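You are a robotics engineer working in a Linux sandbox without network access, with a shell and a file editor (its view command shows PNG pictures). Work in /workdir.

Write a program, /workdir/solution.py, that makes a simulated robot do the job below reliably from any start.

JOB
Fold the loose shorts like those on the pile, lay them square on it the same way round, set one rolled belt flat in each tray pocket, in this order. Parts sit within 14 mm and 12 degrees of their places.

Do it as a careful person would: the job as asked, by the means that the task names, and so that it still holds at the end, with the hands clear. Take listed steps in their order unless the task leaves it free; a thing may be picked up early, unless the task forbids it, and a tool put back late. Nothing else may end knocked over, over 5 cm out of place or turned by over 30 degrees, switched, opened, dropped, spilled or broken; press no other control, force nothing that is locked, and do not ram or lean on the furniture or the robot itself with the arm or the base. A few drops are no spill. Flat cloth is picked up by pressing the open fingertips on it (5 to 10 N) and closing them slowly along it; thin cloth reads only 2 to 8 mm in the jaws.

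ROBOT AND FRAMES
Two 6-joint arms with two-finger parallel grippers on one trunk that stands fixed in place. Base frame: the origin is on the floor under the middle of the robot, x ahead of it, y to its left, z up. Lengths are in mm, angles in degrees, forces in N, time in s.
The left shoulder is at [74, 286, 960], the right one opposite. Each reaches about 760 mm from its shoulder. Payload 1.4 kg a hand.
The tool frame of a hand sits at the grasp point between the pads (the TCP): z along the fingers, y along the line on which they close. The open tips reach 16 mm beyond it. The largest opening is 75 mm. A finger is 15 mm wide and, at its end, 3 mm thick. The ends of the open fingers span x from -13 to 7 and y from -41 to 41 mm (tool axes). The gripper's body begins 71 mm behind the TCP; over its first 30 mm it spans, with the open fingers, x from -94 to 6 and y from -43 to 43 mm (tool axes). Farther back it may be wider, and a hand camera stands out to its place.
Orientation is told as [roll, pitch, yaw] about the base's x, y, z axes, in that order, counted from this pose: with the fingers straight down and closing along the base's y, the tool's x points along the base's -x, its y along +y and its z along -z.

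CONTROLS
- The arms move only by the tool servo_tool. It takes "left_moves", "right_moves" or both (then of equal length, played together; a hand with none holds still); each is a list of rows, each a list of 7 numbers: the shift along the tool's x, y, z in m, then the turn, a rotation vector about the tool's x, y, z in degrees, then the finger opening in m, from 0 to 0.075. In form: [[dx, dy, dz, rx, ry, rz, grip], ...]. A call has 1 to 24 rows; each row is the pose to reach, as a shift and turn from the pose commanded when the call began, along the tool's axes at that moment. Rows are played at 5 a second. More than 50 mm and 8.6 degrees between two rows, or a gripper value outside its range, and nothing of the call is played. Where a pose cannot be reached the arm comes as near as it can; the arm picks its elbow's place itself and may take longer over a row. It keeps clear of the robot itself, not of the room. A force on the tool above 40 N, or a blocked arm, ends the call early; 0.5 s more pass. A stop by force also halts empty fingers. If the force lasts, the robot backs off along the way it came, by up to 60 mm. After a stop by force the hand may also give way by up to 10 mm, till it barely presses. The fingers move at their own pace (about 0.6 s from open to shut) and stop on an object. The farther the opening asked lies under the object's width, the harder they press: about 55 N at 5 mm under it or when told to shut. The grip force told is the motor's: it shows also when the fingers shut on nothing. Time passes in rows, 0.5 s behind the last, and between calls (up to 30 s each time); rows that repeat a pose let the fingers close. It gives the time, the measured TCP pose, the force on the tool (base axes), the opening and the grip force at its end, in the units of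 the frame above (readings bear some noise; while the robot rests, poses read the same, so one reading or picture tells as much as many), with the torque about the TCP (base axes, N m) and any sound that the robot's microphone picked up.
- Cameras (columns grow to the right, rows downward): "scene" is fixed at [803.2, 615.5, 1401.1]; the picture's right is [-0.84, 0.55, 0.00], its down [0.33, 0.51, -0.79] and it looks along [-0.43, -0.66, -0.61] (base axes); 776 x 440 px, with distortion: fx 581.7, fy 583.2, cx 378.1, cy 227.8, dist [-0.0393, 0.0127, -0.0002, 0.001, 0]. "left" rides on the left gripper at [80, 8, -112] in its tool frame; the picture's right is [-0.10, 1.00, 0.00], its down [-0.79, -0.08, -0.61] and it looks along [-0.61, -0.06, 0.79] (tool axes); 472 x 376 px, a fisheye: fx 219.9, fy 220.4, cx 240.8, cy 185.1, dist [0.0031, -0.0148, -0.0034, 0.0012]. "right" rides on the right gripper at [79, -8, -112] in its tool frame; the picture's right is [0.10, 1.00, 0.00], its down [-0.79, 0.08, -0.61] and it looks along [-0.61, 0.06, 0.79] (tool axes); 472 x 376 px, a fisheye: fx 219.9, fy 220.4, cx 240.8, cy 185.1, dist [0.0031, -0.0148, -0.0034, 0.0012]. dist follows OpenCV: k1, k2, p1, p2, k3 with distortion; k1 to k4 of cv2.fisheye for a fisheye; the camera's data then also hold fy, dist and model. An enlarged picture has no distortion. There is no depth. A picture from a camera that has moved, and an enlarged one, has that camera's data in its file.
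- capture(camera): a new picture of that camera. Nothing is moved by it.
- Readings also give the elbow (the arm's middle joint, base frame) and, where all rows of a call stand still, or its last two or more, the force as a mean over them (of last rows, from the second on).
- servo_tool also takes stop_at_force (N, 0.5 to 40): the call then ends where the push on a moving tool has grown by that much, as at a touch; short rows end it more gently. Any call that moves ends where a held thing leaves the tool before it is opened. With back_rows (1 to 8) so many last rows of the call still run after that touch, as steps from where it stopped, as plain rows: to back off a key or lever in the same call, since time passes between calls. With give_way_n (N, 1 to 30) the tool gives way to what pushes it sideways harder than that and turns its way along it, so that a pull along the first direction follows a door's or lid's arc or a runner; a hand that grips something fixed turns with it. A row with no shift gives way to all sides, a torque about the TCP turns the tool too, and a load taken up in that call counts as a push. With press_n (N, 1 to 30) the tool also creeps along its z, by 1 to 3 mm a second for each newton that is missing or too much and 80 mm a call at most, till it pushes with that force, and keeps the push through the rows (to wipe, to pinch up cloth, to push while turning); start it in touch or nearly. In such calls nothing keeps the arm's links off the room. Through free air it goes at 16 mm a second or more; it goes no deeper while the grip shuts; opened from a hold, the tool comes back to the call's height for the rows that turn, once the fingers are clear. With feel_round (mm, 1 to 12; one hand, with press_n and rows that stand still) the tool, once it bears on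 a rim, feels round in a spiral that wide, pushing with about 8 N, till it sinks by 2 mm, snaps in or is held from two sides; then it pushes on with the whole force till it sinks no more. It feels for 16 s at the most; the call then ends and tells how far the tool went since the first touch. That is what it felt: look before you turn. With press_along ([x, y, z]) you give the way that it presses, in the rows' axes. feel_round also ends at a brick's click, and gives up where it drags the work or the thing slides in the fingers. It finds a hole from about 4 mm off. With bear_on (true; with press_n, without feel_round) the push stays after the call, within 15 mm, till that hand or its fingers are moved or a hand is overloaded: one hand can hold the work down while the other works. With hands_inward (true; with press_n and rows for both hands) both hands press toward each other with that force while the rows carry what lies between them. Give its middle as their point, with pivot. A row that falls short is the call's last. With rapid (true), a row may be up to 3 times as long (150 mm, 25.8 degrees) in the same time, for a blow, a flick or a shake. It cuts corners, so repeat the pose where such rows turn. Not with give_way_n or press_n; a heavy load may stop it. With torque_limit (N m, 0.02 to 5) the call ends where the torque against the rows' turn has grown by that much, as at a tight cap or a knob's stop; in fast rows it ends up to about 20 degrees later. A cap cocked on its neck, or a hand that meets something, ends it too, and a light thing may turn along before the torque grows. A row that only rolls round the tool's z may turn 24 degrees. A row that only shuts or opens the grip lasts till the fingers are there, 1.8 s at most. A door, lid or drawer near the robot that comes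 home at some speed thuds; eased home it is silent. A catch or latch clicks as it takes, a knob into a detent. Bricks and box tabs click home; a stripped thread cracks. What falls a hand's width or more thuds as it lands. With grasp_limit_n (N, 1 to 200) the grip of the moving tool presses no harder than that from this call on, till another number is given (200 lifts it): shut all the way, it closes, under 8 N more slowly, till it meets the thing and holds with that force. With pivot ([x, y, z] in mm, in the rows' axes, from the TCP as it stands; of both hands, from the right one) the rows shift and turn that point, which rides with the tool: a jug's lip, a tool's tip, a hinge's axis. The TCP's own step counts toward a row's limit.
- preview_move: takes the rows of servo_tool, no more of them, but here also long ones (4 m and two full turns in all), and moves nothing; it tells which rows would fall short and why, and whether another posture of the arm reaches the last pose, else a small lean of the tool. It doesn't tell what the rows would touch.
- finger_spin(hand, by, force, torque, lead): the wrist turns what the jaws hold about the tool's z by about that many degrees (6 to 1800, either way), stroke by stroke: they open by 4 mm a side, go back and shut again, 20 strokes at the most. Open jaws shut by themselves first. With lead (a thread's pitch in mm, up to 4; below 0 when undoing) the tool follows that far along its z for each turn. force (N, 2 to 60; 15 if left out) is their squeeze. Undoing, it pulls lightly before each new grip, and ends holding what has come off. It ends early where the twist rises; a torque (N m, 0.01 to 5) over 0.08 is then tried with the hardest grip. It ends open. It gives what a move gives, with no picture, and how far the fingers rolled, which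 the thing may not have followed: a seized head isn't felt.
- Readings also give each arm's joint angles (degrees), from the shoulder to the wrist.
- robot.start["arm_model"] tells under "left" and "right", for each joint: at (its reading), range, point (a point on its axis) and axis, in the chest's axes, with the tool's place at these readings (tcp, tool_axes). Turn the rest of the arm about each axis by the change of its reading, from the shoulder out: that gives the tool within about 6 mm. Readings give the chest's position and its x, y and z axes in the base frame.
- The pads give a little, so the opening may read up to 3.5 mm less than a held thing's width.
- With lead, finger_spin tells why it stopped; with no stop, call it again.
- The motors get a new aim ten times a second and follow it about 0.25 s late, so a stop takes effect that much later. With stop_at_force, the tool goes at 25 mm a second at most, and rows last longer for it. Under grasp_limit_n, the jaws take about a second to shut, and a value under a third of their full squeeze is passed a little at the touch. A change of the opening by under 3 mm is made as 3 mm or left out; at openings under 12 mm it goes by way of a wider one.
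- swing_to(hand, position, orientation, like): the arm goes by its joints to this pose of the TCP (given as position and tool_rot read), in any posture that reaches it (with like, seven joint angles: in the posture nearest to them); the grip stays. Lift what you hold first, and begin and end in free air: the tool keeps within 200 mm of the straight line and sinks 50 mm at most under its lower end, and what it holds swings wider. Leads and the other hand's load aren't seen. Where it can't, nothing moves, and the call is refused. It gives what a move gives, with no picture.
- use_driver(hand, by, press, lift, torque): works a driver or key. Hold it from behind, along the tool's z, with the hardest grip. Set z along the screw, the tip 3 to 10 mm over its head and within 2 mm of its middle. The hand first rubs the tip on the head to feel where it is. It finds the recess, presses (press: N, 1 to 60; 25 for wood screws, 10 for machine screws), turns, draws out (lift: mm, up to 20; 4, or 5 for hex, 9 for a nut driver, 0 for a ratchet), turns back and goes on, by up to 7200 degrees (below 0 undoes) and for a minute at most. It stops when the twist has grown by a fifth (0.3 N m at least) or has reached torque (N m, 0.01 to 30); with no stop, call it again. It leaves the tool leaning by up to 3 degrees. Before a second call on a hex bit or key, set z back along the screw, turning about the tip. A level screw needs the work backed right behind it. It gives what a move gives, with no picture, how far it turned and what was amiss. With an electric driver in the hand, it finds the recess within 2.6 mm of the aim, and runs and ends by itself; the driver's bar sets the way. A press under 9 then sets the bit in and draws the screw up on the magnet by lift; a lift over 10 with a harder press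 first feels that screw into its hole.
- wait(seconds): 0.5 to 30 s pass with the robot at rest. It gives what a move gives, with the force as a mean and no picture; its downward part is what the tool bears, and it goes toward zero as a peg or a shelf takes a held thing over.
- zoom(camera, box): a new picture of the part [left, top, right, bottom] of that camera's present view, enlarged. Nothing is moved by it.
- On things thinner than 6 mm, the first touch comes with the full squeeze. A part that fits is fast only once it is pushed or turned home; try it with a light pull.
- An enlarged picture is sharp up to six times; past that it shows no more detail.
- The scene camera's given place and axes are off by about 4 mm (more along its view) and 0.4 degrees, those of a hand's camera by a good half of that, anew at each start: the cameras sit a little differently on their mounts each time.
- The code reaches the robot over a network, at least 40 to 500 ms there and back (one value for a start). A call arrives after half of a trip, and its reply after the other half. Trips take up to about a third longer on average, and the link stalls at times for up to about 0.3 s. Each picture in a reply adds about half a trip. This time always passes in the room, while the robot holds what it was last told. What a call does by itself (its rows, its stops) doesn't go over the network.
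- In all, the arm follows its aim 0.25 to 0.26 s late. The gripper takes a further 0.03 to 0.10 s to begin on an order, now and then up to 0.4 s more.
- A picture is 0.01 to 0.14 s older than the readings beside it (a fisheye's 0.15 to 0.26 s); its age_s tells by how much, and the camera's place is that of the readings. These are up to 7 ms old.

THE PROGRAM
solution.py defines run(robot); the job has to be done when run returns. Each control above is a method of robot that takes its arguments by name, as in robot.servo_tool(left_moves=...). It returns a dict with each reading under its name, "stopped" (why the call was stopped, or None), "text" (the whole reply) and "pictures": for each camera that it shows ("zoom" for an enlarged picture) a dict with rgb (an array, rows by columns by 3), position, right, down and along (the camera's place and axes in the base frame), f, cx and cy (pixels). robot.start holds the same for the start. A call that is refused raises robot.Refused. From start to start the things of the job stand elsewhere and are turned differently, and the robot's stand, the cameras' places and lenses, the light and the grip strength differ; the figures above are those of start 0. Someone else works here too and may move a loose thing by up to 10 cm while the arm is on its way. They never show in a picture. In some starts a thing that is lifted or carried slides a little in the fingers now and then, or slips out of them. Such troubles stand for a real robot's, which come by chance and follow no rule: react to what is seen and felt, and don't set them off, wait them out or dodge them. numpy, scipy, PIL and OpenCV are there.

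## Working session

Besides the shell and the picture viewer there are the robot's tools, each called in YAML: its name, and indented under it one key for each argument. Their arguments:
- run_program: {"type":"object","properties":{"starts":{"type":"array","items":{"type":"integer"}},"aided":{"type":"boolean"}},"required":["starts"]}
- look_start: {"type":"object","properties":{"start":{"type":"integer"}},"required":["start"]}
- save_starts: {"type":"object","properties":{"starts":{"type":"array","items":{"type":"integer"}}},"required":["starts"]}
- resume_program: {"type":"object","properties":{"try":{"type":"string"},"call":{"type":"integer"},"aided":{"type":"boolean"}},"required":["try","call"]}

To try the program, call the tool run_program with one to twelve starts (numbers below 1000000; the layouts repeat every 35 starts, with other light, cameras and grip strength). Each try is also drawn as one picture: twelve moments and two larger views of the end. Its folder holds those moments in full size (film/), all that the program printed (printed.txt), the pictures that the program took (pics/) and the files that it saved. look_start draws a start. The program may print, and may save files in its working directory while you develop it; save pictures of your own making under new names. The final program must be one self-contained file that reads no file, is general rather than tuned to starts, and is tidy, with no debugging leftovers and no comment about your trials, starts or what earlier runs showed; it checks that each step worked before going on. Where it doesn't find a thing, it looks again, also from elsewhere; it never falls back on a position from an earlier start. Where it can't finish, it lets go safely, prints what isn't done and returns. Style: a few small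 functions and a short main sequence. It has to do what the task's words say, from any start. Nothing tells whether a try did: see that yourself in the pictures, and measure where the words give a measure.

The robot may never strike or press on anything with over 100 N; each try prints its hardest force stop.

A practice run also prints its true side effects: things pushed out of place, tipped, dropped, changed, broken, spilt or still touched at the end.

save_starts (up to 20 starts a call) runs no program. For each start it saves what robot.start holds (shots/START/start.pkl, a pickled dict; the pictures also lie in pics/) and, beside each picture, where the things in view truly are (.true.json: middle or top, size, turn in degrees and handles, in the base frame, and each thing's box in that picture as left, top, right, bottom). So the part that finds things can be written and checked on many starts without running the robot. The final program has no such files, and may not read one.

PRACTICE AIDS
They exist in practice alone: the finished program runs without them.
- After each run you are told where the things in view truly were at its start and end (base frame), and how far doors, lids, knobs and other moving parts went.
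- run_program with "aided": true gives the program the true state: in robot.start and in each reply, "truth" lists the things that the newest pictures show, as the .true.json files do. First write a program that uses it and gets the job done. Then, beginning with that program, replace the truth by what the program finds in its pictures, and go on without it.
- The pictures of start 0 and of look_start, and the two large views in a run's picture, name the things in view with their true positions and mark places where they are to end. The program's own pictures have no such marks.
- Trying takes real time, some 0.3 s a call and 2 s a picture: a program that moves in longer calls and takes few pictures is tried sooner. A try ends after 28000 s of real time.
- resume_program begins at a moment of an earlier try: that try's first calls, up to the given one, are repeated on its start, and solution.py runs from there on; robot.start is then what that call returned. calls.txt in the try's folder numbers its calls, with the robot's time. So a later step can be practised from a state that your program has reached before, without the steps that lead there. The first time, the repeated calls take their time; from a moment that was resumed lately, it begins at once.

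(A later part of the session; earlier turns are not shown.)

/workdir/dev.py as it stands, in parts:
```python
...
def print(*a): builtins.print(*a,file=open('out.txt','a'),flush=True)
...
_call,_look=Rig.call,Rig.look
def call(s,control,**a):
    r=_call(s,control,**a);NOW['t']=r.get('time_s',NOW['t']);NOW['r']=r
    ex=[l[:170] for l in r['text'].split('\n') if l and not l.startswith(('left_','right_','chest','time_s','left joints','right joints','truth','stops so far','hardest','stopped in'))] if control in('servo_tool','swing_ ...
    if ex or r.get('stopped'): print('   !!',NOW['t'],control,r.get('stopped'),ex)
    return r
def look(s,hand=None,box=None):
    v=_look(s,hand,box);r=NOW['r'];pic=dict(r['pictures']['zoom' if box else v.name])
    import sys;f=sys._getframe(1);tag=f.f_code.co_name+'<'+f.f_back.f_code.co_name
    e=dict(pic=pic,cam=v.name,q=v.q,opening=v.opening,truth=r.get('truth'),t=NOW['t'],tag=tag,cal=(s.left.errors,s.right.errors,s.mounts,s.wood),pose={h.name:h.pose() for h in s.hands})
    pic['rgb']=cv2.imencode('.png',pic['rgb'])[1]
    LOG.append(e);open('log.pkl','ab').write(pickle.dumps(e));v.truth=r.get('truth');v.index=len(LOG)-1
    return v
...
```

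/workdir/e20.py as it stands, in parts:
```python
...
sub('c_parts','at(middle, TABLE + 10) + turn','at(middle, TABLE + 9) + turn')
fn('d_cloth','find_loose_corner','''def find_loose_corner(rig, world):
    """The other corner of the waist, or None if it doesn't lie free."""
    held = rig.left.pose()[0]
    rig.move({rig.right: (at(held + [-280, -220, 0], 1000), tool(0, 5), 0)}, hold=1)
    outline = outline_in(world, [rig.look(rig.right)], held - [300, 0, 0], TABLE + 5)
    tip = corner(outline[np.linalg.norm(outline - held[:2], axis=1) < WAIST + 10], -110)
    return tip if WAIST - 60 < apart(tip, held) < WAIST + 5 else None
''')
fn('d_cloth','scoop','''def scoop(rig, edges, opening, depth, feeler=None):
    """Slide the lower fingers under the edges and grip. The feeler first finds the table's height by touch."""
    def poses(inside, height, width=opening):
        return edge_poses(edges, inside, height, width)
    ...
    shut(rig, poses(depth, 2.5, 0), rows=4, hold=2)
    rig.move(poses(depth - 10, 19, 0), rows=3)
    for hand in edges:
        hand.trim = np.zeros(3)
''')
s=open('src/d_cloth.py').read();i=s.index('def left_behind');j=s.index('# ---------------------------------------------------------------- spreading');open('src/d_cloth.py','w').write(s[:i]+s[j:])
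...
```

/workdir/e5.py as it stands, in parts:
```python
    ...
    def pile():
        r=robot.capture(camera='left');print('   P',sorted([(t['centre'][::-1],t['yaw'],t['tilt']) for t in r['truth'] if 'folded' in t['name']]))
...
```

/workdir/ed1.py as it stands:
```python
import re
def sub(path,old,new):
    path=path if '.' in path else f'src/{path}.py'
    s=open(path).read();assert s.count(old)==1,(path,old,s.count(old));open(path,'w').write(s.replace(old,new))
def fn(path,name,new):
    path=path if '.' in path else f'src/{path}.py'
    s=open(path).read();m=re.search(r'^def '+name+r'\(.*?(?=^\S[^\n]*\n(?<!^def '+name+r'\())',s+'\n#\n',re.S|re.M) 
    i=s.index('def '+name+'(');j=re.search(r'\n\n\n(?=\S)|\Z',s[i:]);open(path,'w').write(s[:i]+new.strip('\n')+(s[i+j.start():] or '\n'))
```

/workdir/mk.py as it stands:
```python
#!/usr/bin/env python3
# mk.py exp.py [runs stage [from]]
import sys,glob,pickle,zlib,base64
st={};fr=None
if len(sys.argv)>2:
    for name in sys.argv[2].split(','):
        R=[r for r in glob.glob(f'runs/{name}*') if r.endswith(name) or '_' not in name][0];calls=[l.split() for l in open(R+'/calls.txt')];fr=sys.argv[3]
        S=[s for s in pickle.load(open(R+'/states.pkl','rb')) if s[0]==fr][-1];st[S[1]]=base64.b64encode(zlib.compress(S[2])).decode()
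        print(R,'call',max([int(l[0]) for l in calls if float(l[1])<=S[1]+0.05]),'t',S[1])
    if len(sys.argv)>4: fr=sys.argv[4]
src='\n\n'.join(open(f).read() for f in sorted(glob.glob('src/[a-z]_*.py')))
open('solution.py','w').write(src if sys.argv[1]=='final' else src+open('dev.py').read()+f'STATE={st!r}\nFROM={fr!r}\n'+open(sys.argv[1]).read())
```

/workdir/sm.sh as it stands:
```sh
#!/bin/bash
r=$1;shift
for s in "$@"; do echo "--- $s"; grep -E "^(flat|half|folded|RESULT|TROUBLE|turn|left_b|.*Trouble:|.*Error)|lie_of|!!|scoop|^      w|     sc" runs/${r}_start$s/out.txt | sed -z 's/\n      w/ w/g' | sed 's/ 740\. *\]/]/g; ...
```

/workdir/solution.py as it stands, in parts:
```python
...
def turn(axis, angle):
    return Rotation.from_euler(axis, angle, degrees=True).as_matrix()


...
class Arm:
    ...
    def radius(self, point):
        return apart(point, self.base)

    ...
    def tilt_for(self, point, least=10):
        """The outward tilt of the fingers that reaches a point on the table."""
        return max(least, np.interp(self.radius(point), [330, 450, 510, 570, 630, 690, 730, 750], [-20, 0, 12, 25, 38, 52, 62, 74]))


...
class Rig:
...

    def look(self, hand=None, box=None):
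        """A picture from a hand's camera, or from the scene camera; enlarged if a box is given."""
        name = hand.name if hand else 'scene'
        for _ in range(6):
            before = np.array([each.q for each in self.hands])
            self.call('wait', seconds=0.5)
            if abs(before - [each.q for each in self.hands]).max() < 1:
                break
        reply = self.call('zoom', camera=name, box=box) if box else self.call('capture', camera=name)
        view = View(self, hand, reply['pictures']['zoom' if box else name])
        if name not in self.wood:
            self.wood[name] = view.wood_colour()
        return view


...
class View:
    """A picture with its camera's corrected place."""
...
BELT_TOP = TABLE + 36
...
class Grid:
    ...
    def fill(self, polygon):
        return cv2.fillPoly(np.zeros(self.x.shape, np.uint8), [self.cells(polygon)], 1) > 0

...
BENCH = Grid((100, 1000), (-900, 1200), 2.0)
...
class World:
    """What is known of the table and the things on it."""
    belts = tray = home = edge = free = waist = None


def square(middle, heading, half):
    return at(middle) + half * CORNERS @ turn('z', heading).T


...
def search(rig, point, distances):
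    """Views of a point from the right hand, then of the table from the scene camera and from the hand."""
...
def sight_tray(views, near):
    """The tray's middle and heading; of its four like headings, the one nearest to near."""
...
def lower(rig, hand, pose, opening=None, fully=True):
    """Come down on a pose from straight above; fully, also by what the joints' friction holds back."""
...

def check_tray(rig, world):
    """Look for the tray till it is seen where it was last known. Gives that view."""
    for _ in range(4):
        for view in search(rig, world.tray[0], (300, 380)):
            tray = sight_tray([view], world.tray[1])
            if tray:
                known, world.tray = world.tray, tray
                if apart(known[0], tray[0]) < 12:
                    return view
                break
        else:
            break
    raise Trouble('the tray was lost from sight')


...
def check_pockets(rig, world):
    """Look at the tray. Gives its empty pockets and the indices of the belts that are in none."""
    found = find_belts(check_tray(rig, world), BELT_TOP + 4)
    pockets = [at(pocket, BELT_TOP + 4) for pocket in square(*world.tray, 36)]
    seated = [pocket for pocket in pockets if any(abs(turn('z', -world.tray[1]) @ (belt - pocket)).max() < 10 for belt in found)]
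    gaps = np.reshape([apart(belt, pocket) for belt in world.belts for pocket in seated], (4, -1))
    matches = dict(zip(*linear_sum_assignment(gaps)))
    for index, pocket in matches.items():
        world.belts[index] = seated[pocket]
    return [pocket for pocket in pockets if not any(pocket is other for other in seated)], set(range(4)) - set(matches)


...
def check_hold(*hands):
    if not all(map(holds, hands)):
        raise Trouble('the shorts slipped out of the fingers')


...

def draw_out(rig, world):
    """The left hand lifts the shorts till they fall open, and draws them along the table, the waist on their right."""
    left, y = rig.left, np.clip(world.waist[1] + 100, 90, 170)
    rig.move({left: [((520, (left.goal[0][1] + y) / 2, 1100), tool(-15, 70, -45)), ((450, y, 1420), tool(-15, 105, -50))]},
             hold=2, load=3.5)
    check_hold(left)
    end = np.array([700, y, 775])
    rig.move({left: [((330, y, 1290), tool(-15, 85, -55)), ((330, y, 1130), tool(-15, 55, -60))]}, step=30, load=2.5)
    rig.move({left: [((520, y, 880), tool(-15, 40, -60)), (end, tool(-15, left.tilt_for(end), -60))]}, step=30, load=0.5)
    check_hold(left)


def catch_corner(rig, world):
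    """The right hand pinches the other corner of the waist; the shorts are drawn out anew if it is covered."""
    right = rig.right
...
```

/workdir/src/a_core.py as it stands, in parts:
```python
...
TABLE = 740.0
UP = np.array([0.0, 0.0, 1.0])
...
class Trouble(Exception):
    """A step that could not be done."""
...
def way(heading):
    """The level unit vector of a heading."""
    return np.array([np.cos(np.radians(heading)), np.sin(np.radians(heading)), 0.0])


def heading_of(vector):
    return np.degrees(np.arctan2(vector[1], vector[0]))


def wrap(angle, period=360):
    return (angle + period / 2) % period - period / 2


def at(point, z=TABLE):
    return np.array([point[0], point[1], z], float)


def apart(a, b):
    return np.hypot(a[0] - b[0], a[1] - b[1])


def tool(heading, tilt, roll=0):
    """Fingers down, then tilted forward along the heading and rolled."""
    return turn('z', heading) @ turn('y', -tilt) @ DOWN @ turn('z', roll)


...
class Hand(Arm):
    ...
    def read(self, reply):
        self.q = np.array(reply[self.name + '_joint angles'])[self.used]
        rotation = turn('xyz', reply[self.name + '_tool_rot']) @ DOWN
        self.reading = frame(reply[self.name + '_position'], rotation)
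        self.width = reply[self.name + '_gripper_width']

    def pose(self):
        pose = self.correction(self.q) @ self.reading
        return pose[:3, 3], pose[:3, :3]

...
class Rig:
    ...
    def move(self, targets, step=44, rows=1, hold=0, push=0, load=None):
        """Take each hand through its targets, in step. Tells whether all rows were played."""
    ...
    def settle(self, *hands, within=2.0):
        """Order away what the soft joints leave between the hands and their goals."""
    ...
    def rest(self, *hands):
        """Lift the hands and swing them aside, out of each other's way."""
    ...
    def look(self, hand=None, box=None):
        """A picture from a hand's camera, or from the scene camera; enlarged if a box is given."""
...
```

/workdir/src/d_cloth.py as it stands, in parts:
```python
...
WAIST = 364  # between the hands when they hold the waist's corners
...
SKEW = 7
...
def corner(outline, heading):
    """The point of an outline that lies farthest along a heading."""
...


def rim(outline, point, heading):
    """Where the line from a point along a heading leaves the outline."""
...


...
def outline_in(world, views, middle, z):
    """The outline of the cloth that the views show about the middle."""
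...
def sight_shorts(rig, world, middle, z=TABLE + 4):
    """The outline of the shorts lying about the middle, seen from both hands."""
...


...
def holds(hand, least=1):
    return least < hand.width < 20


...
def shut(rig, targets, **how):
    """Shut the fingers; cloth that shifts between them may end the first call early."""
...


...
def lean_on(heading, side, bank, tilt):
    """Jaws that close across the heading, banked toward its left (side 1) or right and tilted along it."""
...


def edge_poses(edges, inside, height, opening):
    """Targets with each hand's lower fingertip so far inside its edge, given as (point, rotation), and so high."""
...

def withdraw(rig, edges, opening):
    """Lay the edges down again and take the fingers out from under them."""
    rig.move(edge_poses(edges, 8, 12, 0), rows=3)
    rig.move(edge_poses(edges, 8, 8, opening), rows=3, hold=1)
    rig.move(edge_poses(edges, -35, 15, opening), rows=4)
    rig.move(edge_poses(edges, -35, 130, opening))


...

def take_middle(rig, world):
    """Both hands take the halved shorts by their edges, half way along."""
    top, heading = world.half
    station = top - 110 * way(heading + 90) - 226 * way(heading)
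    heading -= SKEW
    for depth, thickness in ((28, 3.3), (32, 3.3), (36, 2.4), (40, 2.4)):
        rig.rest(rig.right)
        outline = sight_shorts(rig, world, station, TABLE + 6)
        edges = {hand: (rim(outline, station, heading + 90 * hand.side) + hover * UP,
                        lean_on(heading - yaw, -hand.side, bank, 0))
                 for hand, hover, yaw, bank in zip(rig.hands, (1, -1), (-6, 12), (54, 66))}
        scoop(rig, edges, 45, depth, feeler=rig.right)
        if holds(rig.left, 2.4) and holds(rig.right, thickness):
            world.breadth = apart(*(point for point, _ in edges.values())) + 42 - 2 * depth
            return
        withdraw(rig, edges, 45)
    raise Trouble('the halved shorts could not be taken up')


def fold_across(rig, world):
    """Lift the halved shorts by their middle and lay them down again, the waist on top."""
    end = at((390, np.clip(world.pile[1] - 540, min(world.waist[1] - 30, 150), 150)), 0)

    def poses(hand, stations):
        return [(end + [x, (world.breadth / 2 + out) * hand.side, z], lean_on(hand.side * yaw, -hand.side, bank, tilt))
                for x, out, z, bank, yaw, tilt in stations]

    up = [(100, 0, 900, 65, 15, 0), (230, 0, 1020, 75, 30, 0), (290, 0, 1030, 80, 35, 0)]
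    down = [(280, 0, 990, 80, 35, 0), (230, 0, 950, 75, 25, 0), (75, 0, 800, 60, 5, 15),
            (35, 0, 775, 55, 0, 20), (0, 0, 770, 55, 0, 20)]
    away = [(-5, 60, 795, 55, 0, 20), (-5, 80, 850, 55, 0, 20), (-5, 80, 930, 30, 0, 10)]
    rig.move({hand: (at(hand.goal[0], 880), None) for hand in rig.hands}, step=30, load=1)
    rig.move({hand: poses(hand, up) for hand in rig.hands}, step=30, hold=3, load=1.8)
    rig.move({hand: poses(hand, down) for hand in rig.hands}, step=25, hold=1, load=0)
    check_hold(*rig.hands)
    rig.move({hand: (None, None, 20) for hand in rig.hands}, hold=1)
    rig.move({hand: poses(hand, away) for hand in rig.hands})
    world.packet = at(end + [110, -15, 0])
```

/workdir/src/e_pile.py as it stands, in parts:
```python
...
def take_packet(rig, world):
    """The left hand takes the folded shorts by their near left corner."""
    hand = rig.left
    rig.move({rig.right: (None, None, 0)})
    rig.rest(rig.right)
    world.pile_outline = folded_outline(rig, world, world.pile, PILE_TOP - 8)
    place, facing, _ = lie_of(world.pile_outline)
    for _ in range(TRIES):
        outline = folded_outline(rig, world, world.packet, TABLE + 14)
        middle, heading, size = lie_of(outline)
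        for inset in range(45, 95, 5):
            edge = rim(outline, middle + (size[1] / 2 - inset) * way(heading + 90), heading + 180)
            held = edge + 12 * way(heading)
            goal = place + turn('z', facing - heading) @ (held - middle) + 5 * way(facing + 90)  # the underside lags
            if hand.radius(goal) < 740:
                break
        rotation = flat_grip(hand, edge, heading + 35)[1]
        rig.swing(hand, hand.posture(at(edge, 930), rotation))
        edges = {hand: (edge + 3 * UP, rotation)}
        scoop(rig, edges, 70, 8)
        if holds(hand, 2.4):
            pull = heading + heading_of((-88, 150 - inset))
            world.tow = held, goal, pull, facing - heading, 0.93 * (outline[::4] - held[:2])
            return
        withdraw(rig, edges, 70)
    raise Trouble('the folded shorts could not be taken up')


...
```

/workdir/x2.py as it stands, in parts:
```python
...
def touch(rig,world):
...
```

```bash
cd /workdir; ls runs | tail -20; ./sm.sh 092 109 50 45 43 46
```

```text
086_start49
087_start0
088_start36
088_start38
088_start41
088_start56
088_start69
088_start74
089_start39
089_start41
089_start74
090_start39
090_start74
091_start39
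092_start109
092_start42
092_start43
092_start45
092_start46
092_start50
--- 109
   !! 75.3 wait stopped (right hand): the force on the tool passed its limit at 40 N (the readings are from after the stop) []
   !! 191.3  stopped in row 3 (right hand): the arm was blocked []
   !! 193.0  stopped in row 1 (right hand): the arm was blocked []
   !! 209.2  stopped in row 3 (right hand): the arm was blocked []
   !! 210.9  stopped in row 1 (right hand): the arm was blocked [] w 3.0 30.2 w 2.9 3.4 w 0.0 1.9 w 0.0 3.6 w 6.3 3.6
     sc 5 l e=[-0.7  0.1 -0.3] F=[-0.9  0.4  1.9] T=-2.3 r e=[-0.1 -0.8  1.5] F=[ 3.2  3.2 -2.6] T=-0.4
     sc 2 r e=[-2.1 -1.6 -5.2] F=[-0.4  0.5  2.7] T=-0.4
     sc 8 l e=[ 0.9  6.3 -1.5] F=[1.7 2.6 0.7] T=-2.3 r e=[ 1.2 -2.9 -1.9] F=[-7.9 -4.5  4.4] T=-4.4
455 scoop ( {left:([462.1 344.4 741. ] R) right:([513.4  80.3 739. ] R)} 45 28) -> None w 8.2 2.5
     sc 5 l e=[-0.8  0.5 -0.2] F=[-1.  -0.6  1.5] T=-1.9 r e=[-0.3  1.1  0.2] F=[-2.5 -0.3  0.4] T=-0.4
     sc 2 r e=[-2.2 -1.  -5.6] F=[-1.4 -1.1  3.2] T=-0.4
     sc 8 l e=[ 1.2  8.2 -1.4] F=[1.8 3.9 1.5] T=-1.9 r e=[ 1.9 -1.8 -1.6] F=[-2.8 -1.8  1.2] T=-4.4
482 scoop ( {left:([461.8 345.6 741. ] R) right:([513.   82.2 739. ] R)} 45 32) -> None w 7.0 2.7
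     sc 5 l e=[-0.8 -0.8 -0.9] F=[-1.  -0.7  2.1] T=-3.8 r e=[ 1.  -0.4  0.4] F=[-2.8 -0.6  0.6] T=0.1
     sc 2 r e=[-1.3 -2.3 -4.8] F=[-1.1  0.   2.9] T=0.1
     sc 8 l e=[ 1.9  7.6 -1.6] F=[ 1.3  3.  -0.2] T=-3.8 r e=[ 1.7 -2.5 -1.6] F=[-2.6 -1.2  1.7] T=-3.9
508 scoop ( {left:([460.8 351.  741. ] R) right:([511.8  88.4 739. ] R)} 45 36) -> None w 6.7 1.7
     sc 5 l e=[-0.5  1.  -0.5] F=[1.5 1.6 0. ] T=-2.3 r e=[0.6 0.5 0.3] F=[-2.3  0.6  0.6] T=-0.6
     sc 2 r e=[-1.5 -0.6 -5.2] F=[-2.  -0.9  3.3] T=-0.6
     sc 8 l e=[ 3.1  3.8 -1.2] F=[1.8 1.1 0. ] T=-2.3 r e=[ 2.4 -1.7 -1.3] F=[-0.6 -0.6  0. ] T=-4.6
536 scoop ( {left:([459.4 358.3 741. ] R) right:([510.6  94.5 739. ] R)} 45 40) -> None w 6.7 1.3
<run_path>.Trouble: the halved shorts could not be taken up
--- 50
      w 3.0 30.0 w 3.0 4.2 w 0.0 0.0 w 0.0 3.4 w 6.1 3.4
     sc 5 l e=[-1.3 -0.6 -0.3] F=[-1.7 -1.1  1.2] T=-1.7 r e=[-1.1 -0.1  0.8] F=[-3.5 -0.6  1.7] T=-0.9
     sc 2 r e=[-1.  -0.1  2.3] F=[-1.1 -0.8  3.7] T=-0.9
     sc 8 l e=[-1.3  2.6 -3.8] F=[-1.1 -0.1  0.8] T=-1.7 r e=[ 0.1 -2.9  0.9] F=[-3.6 -1.9  2.6] T=-2.5
478 scoop ( {left:([472.1 288.  741. ] R) right:([525.3  14.2 739. ] R)} 45 28) -> None w 2.7 3.4
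504 lie_of (..) -> ([470.3 781.7] -2.4 [269.7 301.1])
514 lie_of (..) -> ([502.4 141.9] 4.7 [292.3 301.7])
     sc 5 l e=[ 0.1  0.7 -1.3] F=[ 0.  -0.2  1.8] T=-2.2
     sc 8 l e=[-2.8  0.5 -2.3] F=[-2.5 -0.4  1.4] T=-2.2
528 scoop ( {left:([361.6 236.4 743. ] R)} 70 8) -> None w 8.4 0.0
turn expected -60.8 seen -63.8 rigid -60.9 [583.2 545.7 810. ]
turn expected -30.4 seen -37.4 rigid -33.6 [557.1 704.6 810. ]
turn expected -26.4 seen -20.4 rigid -18.4 [510.  805.6 810. ]
turn expected -0.9 seen -7.9 rigid 4.7 [396.4 819.8 810. ]
561 lie_of (..) -> ([470.3 781.7] -2.4 [269.7 301.1])
577 lie_of (..) -> ([477.4 781.1] 2.0 [290.1 323.4])
RESULT centre [-5, 23, 19] corners [[142, 150, 8], [-136, 134, 26], [-116, -127, 19], [90, -148, 3]] own [[95, -135, 7], [39, -151, 12], [111, 13, 68], [118, -7, 9]] neck [142, 150, 8] 832.0 0.32 [472
   !! 647.5  stopped in row 3 (right hand): the held thing left the tool []
--- 45
      w 2.3 30.4 w 2.3 6.2 w 0.0 2.0 w 0.0 4.3 w 5.1 4.3
     sc 5 l e=[-1.7  0.3 -1.9] F=[-2.2 -1.8  2.6] T=-3.1 r e=[0.4 0.1 3. ] F=[-3.3 -1.   2.2] T=0.1
     sc 2 r e=[ 0.8 -0.1  4.5] F=[-3.  -1.   6.2] T=0.1
     sc 8 l e=[ 1.8  5.  -2.5] F=[ 1.3  1.7 -0.2] T=-3.1 r e=[ 0.8 -2.6  4.4] F=[-2.9 -2.   2. ] T=0.6
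503 scoop ( {left:([472.1 296.8 741. ] R) right:([522.2  38.8 739. ] R)} 45 28) -> None w 4.7 2.3
     sc 5 l e=[-0.9  0.9  1. ] F=[-4.4 -3.7  2.4] T=-1.0 r e=[-1.4 -1.1  2.5] F=[-10.8  -2.5   4.3] T=-3.2
     sc 2 r e=[-2.2 -0.2  4.2] F=[-6.3 -2.5  5.6] T=-3.2
     sc 8 l e=[-0.3  2.3 -2.2] F=[2.4 1.9 0.1] T=-1.0 r e=[ 2.5 -5.1  3.5] F=[-4.4 -2.7  2.5] T=-3.1
538 scoop ( {left:([473.  291.8 741. ] R) right:([521.4  43.1 739. ] R)} 45 32) -> None w 8.6 3.9
566 lie_of (..) -> ([518.9 686.9] -2.0 [273.6 303.3])
578 lie_of (..) -> ([488.9 153.6] 5.0 [256.9 277.8])
     sc 5 l e=[ 0.  -0.7  1.6] F=[ 0.3 -0.1  0.9] T=0.2
     sc 8 l e=[-1.7 -0.4  0.5] F=[ 0.5 -1.9 -3.1] T=0.2
596 scoop ( {left:([354.  236.2 743. ] R)} 70 8) -> None w 6.6 0.0
turn expected -83.4 seen -78.4 rigid -75.7 [619.  455.6 810. ]
turn expected -44.5 seen -46.5 rigid -44.4 [638.4 603.3 810. ]
turn expected -22.6 seen -14.6 rigid -16.3 [552.1 698.2 810. ]
turn expected 3.5 seen -10.5 rigid 3.5 [437.1 711.5 810. ]
633 lie_of (..) -> ([518.9 686.9] -2.0 [273.6 303.3])
652 lie_of (..) -> ([518. 689.] 0.0 [268. 298.])
RESULT centre [-4, 25, 20] corners [[122, 148, 14], [-125, 142, 21], [-119, -116, 13], [87, -134, 11]] own [[108, -105, 20], [87, -134, 11], [121, -28, 48], [103, -17, 14]] neck [122, 141, 20] 812.0 0
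--- 43
      w 3.1 30.0 w 3.1 4.4 w 0.0 1.9 w 0.0 4.2 w 5.0 4.2
     sc 5 l e=[-0.7 -0.   3.1] F=[-2.  -0.7  0.4] T=1.8 r e=[1.2 1.1 2.1] F=[-3.8 -1.3  1. ] T=-1.4
     sc 2 r e=[1.5 1.1 4. ] F=[-0.4 -1.   5. ] T=-1.4
     sc 8 l e=[-0.4  2.1 -1.5] F=[2.2 1.8 0.2] T=1.8 r e=[ 2.1 -1.2  2.4] F=[-3.5 -1.6  2.5] T=-1.4
500 scoop ( {left:([469.8 293.2 741. ] R) right:([519.3  38.3 739. ] R)} 45 28) -> None w 3.8 5.7
528 lie_of (..) -> ([534.6 705.4] 14.0 [268.7 298.3])
540 lie_of (..) -> ([491.6 141.2] 2.7 [269.2 287.3])
     sc 5 l e=[-0.7 -0.3 -0.4] F=[ 0.3 -0.6  0.7] T=-2.2
     sc 8 l e=[-2.4 -0.3 -1.5] F=[-1.1  0.6 -0.1] T=-2.2
555 scoop ( {left:([359.8 233.8 743. ] R)} 70 8) -> None w 8.4 0.0
turn expected -71.6 seen -64.6 rigid -57.7 [700.7 521.6 810. ]
turn expected -22.8 seen -24.8 rigid -17.2 [659.  674.7 810. ]
turn expected -5.9 seen -4.9 rigid 2.6 [566.9 732.5 810. ]
turn expected 9.3 seen 3.3 rigid 18.7 [472.  736.3 810. ]
590 lie_of (..) -> ([534.6 705.4] 14.0 [268.7 298.3])
613 lie_of (..) -> ([536.  707.3] 16.2 [271.2 300.1])
RESULT centre [-9, 23, 19] corners [[122, 161, 10], [-126, 145, 22], [-122, -109, 26], [81, -134, 7]] own [[87, -123, 14], [65, -147, 9], [125, 0, 47], [129, -25, 26]] neck [122, 161, 10] 812.0 0.3 [5
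   !! 741.1  stopped in row 3 (right hand): the held thing left the tool []
--- 46
      w 2.4 29.4 w 2.4 5.1 w 0.0 1.9 w 0.0 3.5 w 8.4 3.5
     sc 5 l e=[-0.6 -1.  -2.5] F=[-1.7 -0.4  0.3] T=-2.4 r e=[-0.6 -0.6  0.5] F=[-2.2  0.9  1.5] T=-2.4
     sc 2 r e=[-0.2 -0.6  1.9] F=[-3.8 -0.6  5.1] T=-2.4
     sc 8 l e=[-0.2  5.2 -4.1] F=[ 2.3  1.9 -0.6] T=-2.4 r e=[ 3.3 -2.7  0.3] F=[-2.4 -2.3  1.7] T=-4.6
467 scoop ( {left:([469.  297.8 741. ] R) right:([522.5  22.5 739. ] R)} 45 28) -> None w 4.3 3.5
494 lie_of (..) -> ([476.6 661.3] 8.5 [272.2 298.2])
504 lie_of (..) -> ([491.  117.3] 0.3 [257.8 298.8])
     sc 5 l e=[ 3.6 -1.1  2.9] F=[-0.3 -0.1  1.4] T=1.3
     sc 8 l e=[ 1.1 -1.8  0.2] F=[-1.6 -0.2  0.5] T=1.3
521 scoop ( {left:([364.  220.9 743. ] R)} 70 8) -> None w 6.8 0.0
turn expected -69.2 seen -69.2 rigid -64.2 [628.1 465.1 810. ]
turn expected -24.6 seen -28.6 rigid -27.0 [595.  623.4 810. ]
turn expected -10.9 seen -11.9 rigid -7.9 [514.2 697.1 810. ]
turn expected -0.2 seen -6.2 rigid 6.2 [431.9 728.4 810. ]
552 lie_of (..) -> ([476.6 661.3] 8.5 [272.2 298.2])
569 lie_of (..) -> ([475.8 668.1] 10.3 [267.2 310.5])
RESULT centre [-7, 32, 19] corners [[114, 171, 10], [-129, 162, 27], [-115, -117, 22], [102, -121, 5]] own [[105, -109, 9], [78, -137, 19], [126, -10, 42], [110, 7, 14]] neck [113, 163, 15] 809.0 0.31
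```

```bash
cd /workdir; cp -r src src_092; cat > /tmp/e.py <<'EOF'
from ed1 import *
fn('d_cloth','find_loose_corner','''
def find_loose_corner(rig, world):
    """The other corner of the waist, or None if it doesn't lie free."""
    held = rig.left.pose()[0]
    rig.move({rig.right: (at(held + [-305, -220, 0], 1000), tool(0, 5), 0)}, hold=1)
    outline = outline_in(world, [rig.look(rig.right)], held - [300, 0, 0], TABLE + 5)
    tip = corner(outline[apart(outline.T, held) < WAIST + 10], -110)
    flanks = outline[abs(apart(outline.T, tip) - 20) < 2] - tip[:2]
    pointed = np.ptp(wrap(heading_of(flanks.T) - 70)) < 135
    return tip if pointed and WAIST - 60 < apart(tip, held) < WAIST + 5 else None
''')
fn('d_cloth','scoop','''
def feel_table(rig, hand, pose):
    """Press on downward from the pose till the table bears the fingertip; trim the hand to skim along there."""
    for below in (3, 8, 13, 18):
        rig.move({hand: (pose[0] - below * UP, None)}, rows=2, hold=1, push=3)
        borne = hand.pose()[0][2] - hand.goal[0][2]
        if borne > -2.5:
            break
    hand.trim[2] += min(borne - below - 2.5, 3)
    rig.move({hand: pose}, rows=2)


def scoop(rig, edges, opening, depth, feeler=None):
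    """Slide the lower fingers under the edges and grip. The feeler first finds the table's height by touch."""
    def poses(inside, height, width=opening):
        return edge_poses(edges, inside, height, width)

    if not (rig.move(poses(-22, 90), load=0) and rig.move(poses(-22, 25), hold=1)):
        return
    rig.settle(*edges)
    rig.move(poses(-22, 0), rows=5, hold=1)
    if feeler in edges:
        feel_table(rig, feeler, poses(-22, 0)[feeler])
    for height in (0, 3, 6):  # a fingertip that sticks on the table comes free higher up
        slid = rig.move(poses(depth, height), rows=3 if height else 8, hold=1)
        if slid and all(apart(hand.goal[0], hand.pose()[0]) < 12 for hand in edges):
            break
    shut(rig, poses(depth, 2.5, 0), rows=4, hold=2)
    rig.move(poses(depth - 10, 19, 0), rows=3)
''')
fn('d_cloth','withdraw','''
def withdraw(rig, edges, opening, depth):
    """Lay the edges down again and take the fingers out from under them."""
    rig.move(edge_poses(edges, depth - 8, 12, 0), rows=3)
    rig.move(edge_poses(edges, depth - 8, 8, opening), rows=3, hold=1)
    rig.move(edge_poses(edges, -35, 15, opening), rows=4)
    rig.move(edge_poses(edges, -35, 130, opening))
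''')
fn('d_cloth','take_middle','''
def take_middle(rig, world):
    """Both hands take the halved shorts by their edges, half way along. One that misses a layer reaches farther."""
    top, heading = world.half
    station = top - 110 * way(heading + 90) - 226 * way(heading)
    heading -= SKEW
    rig.rest(rig.right)
    outline = sight_shorts(rig, world, station, TABLE + 6)
    edges = {hand: (rim(outline, station, heading + 90 * hand.side) + hover * UP,
                    lean_on(heading - yaw, -hand.side, bank, 0))
             for hand, hover, yaw, bank in zip(rig.hands, (1, -1), (-6, 12), (54, 66))}
    for depth, thickness in ((28, 3.3), (34, 3.3), (40, 2.4), (44, 2.4)):
        scoop(rig, edges, 45, depth, feeler=rig.right)
        edges = {hand: edges[hand] for hand in edges if not holds(hand, thickness)}
        if not edges:
            return
        withdraw(rig, edges, 45, depth)
    raise Trouble('the halved shorts could not be taken up')
''')
sub('d_cloth','''    end = at((390, np.clip(world.pile[1] - 540, min(world.waist[1] - 30, 150), 150)), 0)
''','''    end = at((390, np.clip(world.pile[1] - 540, min(world.waist[1] - 30, 150), 150)), 0)
    breadth = apart(rig.left.goal[0], rig.right.goal[0]) - 3
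''')
sub('d_cloth','world.breadth / 2','breadth / 2')
sub('d_cloth','''    rig.move(poses(depth - 10, 19, 0), rows=3)
''','''    rig.move(poses(depth - 10, 19, 0), rows=3)
    for hand in edges:
        hand.trim = np.zeros(3)
''')
sub('e_pile','withdraw(rig, edges, 70)','withdraw(rig, edges, 70, 16)')
EOF
cp /tmp/e.py ./_e.py; python _e.py; rm _e.py
cat > t69.py <<'EOF'
exec('\n\n'.join(open(f).read() for f in sorted(__import__('glob').glob('src/[a-z]_*.py'))))
class H:
    def __init__(s,side): s.side=side
L,R=H(1),H(-1);heading=11
for d in (28,34):
    edges={L:(np.array([469.8,293.2,741]),lean_on(heading+6,-1,54,0)),R:(np.array([519.3,38.3,739]),lean_on(heading-12,1,66,0))}
    p=edge_poses(edges,d-10,19,0);print(apart(p[L][0],p[R][0]),apart(edges[L][0],edges[R][0])+42-2*d,p[L][0],p[R][0])
EOF
python t69.py
```

```text
249.3596755304936 245.66181852555832 [471.62185539 287.24097952 771.02259803] [519.37324332  42.49610678 766.3348772 ]
237.52492736686935 233.66181852555832 [473.37608562 281.50315098 771.02259803] [519.47795775  48.49519295 766.3348772 ]
```

```bash
cd /workdir; awk 'length>120{print FILENAME":"FNR": "$0}' src/*.py; grep -oh "world\.[a-z_]*" src/*.py | sort | uniq -c; ./mk.py final; python - <<'EOF'
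import re,ast
s=open('solution.py').read()
t=ast.parse(s)
names=[n.name for n in ast.walk(t) if isinstance(n,(ast.FunctionDef,ast.ClassDef))]+[x.id for n in t.body if isinstance(n,ast.Assign) for x in n.targets if isinstance(x,ast.Name)]
for n in names:
    if len(re.findall(r'\b'+n+r'\b',s))<2: print('unused',n)
EOF
python -m pyflakes solution.py 2>&1 | head
```

```text
src/a_core.py:172:         return max(least, np.interp(self.radius(point), [330, 450, 510, 570, 630, 690, 730, 750], [-20, 0, 12, 25, 38, 52, 62, 74]))
src/c_parts.py:356:     seated = [pocket for pocket in pockets if any(abs(turn('z', -world.tray[1]) @ (belt - pocket)).max() < 10 for belt in found)]
src/d_cloth.py:145:     if lower(rig, hand, (position, rotation), fully=False) and rig.move({hand: (position - 4 * UP, None)}, rows=7, push=7):
src/d_cloth.py:240:     rig.move({left: [((520, (left.goal[0][1] + y) / 2, 1100), tool(-15, 70, -45)), ((450, y, 1420), tool(-15, 105, -50))]},
src/d_cloth.py:245:     rig.move({left: [((520, y, 880), tool(-15, 40, -60)), (end, tool(-15, left.tilt_for(end), -60))]}, step=30, load=0.5)
src/e_pile.py:72:     return np.any([grid.fill(view.eye[:2] + (outline - view.eye[:2]) * np.reshape(scale, (-1, 1))) for scale in scales], 0)
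     22 world.belts
      5 world.edge
      7 world.free
      2 world.half
      3 world.heap
      8 world.home
      2 world.packet
      7 world.pile
      2 world.pile_area
      4 world.pile_outline
      3 world.spine
      2 world.tow
     26 world.tray
     13 world.waist
python3.13: No module named pyflakes
```

```bash
cd /workdir; cat > _e.py <<'EOF'
from ed1 import *
sub('a_core',"""        return max(least, np.interp(self.radius(point), [330, 450, 510, 570, 630, 690, 730, 750], [-20, 0, 12, 25, 38, 52, 62, 74]))
""","""        radii, tilts = [330, 450, 510, 570, 630, 690, 730, 750], [-20, 0, 12, 25, 38, 52, 62, 74]
        return max(least, np.interp(self.radius(point), radii, tilts))
""")
sub('a_core','''    def look(self, hand=None, box=None):
        """A picture from a hand's camera, or from the scene camera; enlarged if a box is given."""''','''    def look(self, hand=None):
        """A picture from a hand's camera or from the scene camera, taken once the arms are still."""''')
sub('a_core','''        reply = self.call('zoom', camera=name, box=box) if box else self.call('capture', camera=name)
        view = View(self, hand, reply['pictures']['zoom' if box else name])
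''','''        view = View(self, hand, self.call('capture', camera=name)['pictures'][name])
''')
sub('dev.py',"v=_look(s,hand,box);r=NOW['r']","v=View(s,hand,s.call('zoom',camera=hand.name if hand else 'scene',box=box)['pictures']['zoom']) if box else _look(s,hand);r=NOW['r']")
sub('c_parts','''    pockets = [at(pocket, BELT_TOP + 4) for pocket in square(*world.tray, 36)]
    seated = [pocket for pocket in pockets if any(abs(turn('z', -world.tray[1]) @ (belt - pocket)).max() < 10 for belt in found)]
''','''    pockets, axes = [at(pocket, BELT_TOP + 4) for pocket in square(*world.tray, 36)], turn('z', world.tray[1])
    seated = [pocket for pocket in pockets if any(abs((belt - pocket) @ axes).max() < 10 for belt in found)]
''')
sub('c_parts','''    """What is known of the table and the things on it."""
    belts = tray = home = edge = free = waist = None
''','''    """What is known of the table and the things on it."""
    edge = free = None  # the x of the table's near edge; where on BENCH it is free
    belts = tray = home = None  # the belts' tops; the tray's (middle, heading) now and at first
    heap = pile = pile_area = pile_outline = None  # the loose shorts and the pile
    waist = spine = half = packet = tow = None  # what each step of the folding leaves for the next
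''')
fn('c_parts','check_tray','''
def check_tray(rig, world):
    """Look for the tray till it is seen where it was last known. Gives that view."""
    for _ in range(4):
        looks = ((view, sight_tray([view], world.tray[1])) for view in search(rig, world.tray[0], (300, 380)))
        view, tray = next((look for look in looks if look[1]), (None, None))
        if tray is None:
            break
        known, world.tray = world.tray, tray
        if apart(known[0], tray[0]) < 12:
            return view
    raise Trouble('the tray was lost from sight')
''')
sub('d_cloth','''    if lower(rig, hand, (position, rotation), fully=False) and rig.move({hand: (position - 4 * UP, None)}, rows=7, push=7):
''','''    lowered = lower(rig, hand, (position, rotation), fully=False)
    if lowered and rig.move({hand: (position - 4 * UP, None)}, rows=7, push=7):
''')
fn('d_cloth','draw_out','''
def draw_out(rig, world):
    """The left hand lifts the shorts till they fall open, and draws them along the table, the waist on their right."""
    left, y = rig.left, np.clip(world.waist[1] + 100, 90, 170)
    end = np.array([700, y, 775])
    up = [((520, (left.goal[0][1] + y) / 2, 1100), tool(-15, 70, -45)), ((450, y, 1420), tool(-15, 105, -50))]
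    back = [((330, y, 1290), tool(-15, 85, -55)), ((330, y, 1130), tool(-15, 55, -60))]
    forth = [((520, y, 880), tool(-15, 40, -60)), (end, tool(-15, left.tilt_for(end), -60))]
    rig.move({left: up}, hold=2, load=3.5)
    check_hold(left)
    rig.move({left: back}, step=30, load=2.5)
    rig.move({left: forth}, step=30, load=0.5)
    check_hold(left)
''')
sub('e_pile','''    return np.any([grid.fill(view.eye[:2] + (outline - view.eye[:2]) * np.reshape(scale, (-1, 1))) for scale in scales], 0)
''','''    casts = [view.eye[:2] + (outline - view.eye[:2]) * np.reshape(scale, (-1, 1)) for scale in scales]
    return np.any([grid.fill(cast) for cast in casts], axis=0)
''')
EOF
python _e.py; rm _e.py; ./mk.py x11.py; python -c "import ast;ast.parse(open('solution.py').read())"; awk 'length>120{print FILENAME":"FNR": "$0}' src/*.py
```

```text
(no output)
```

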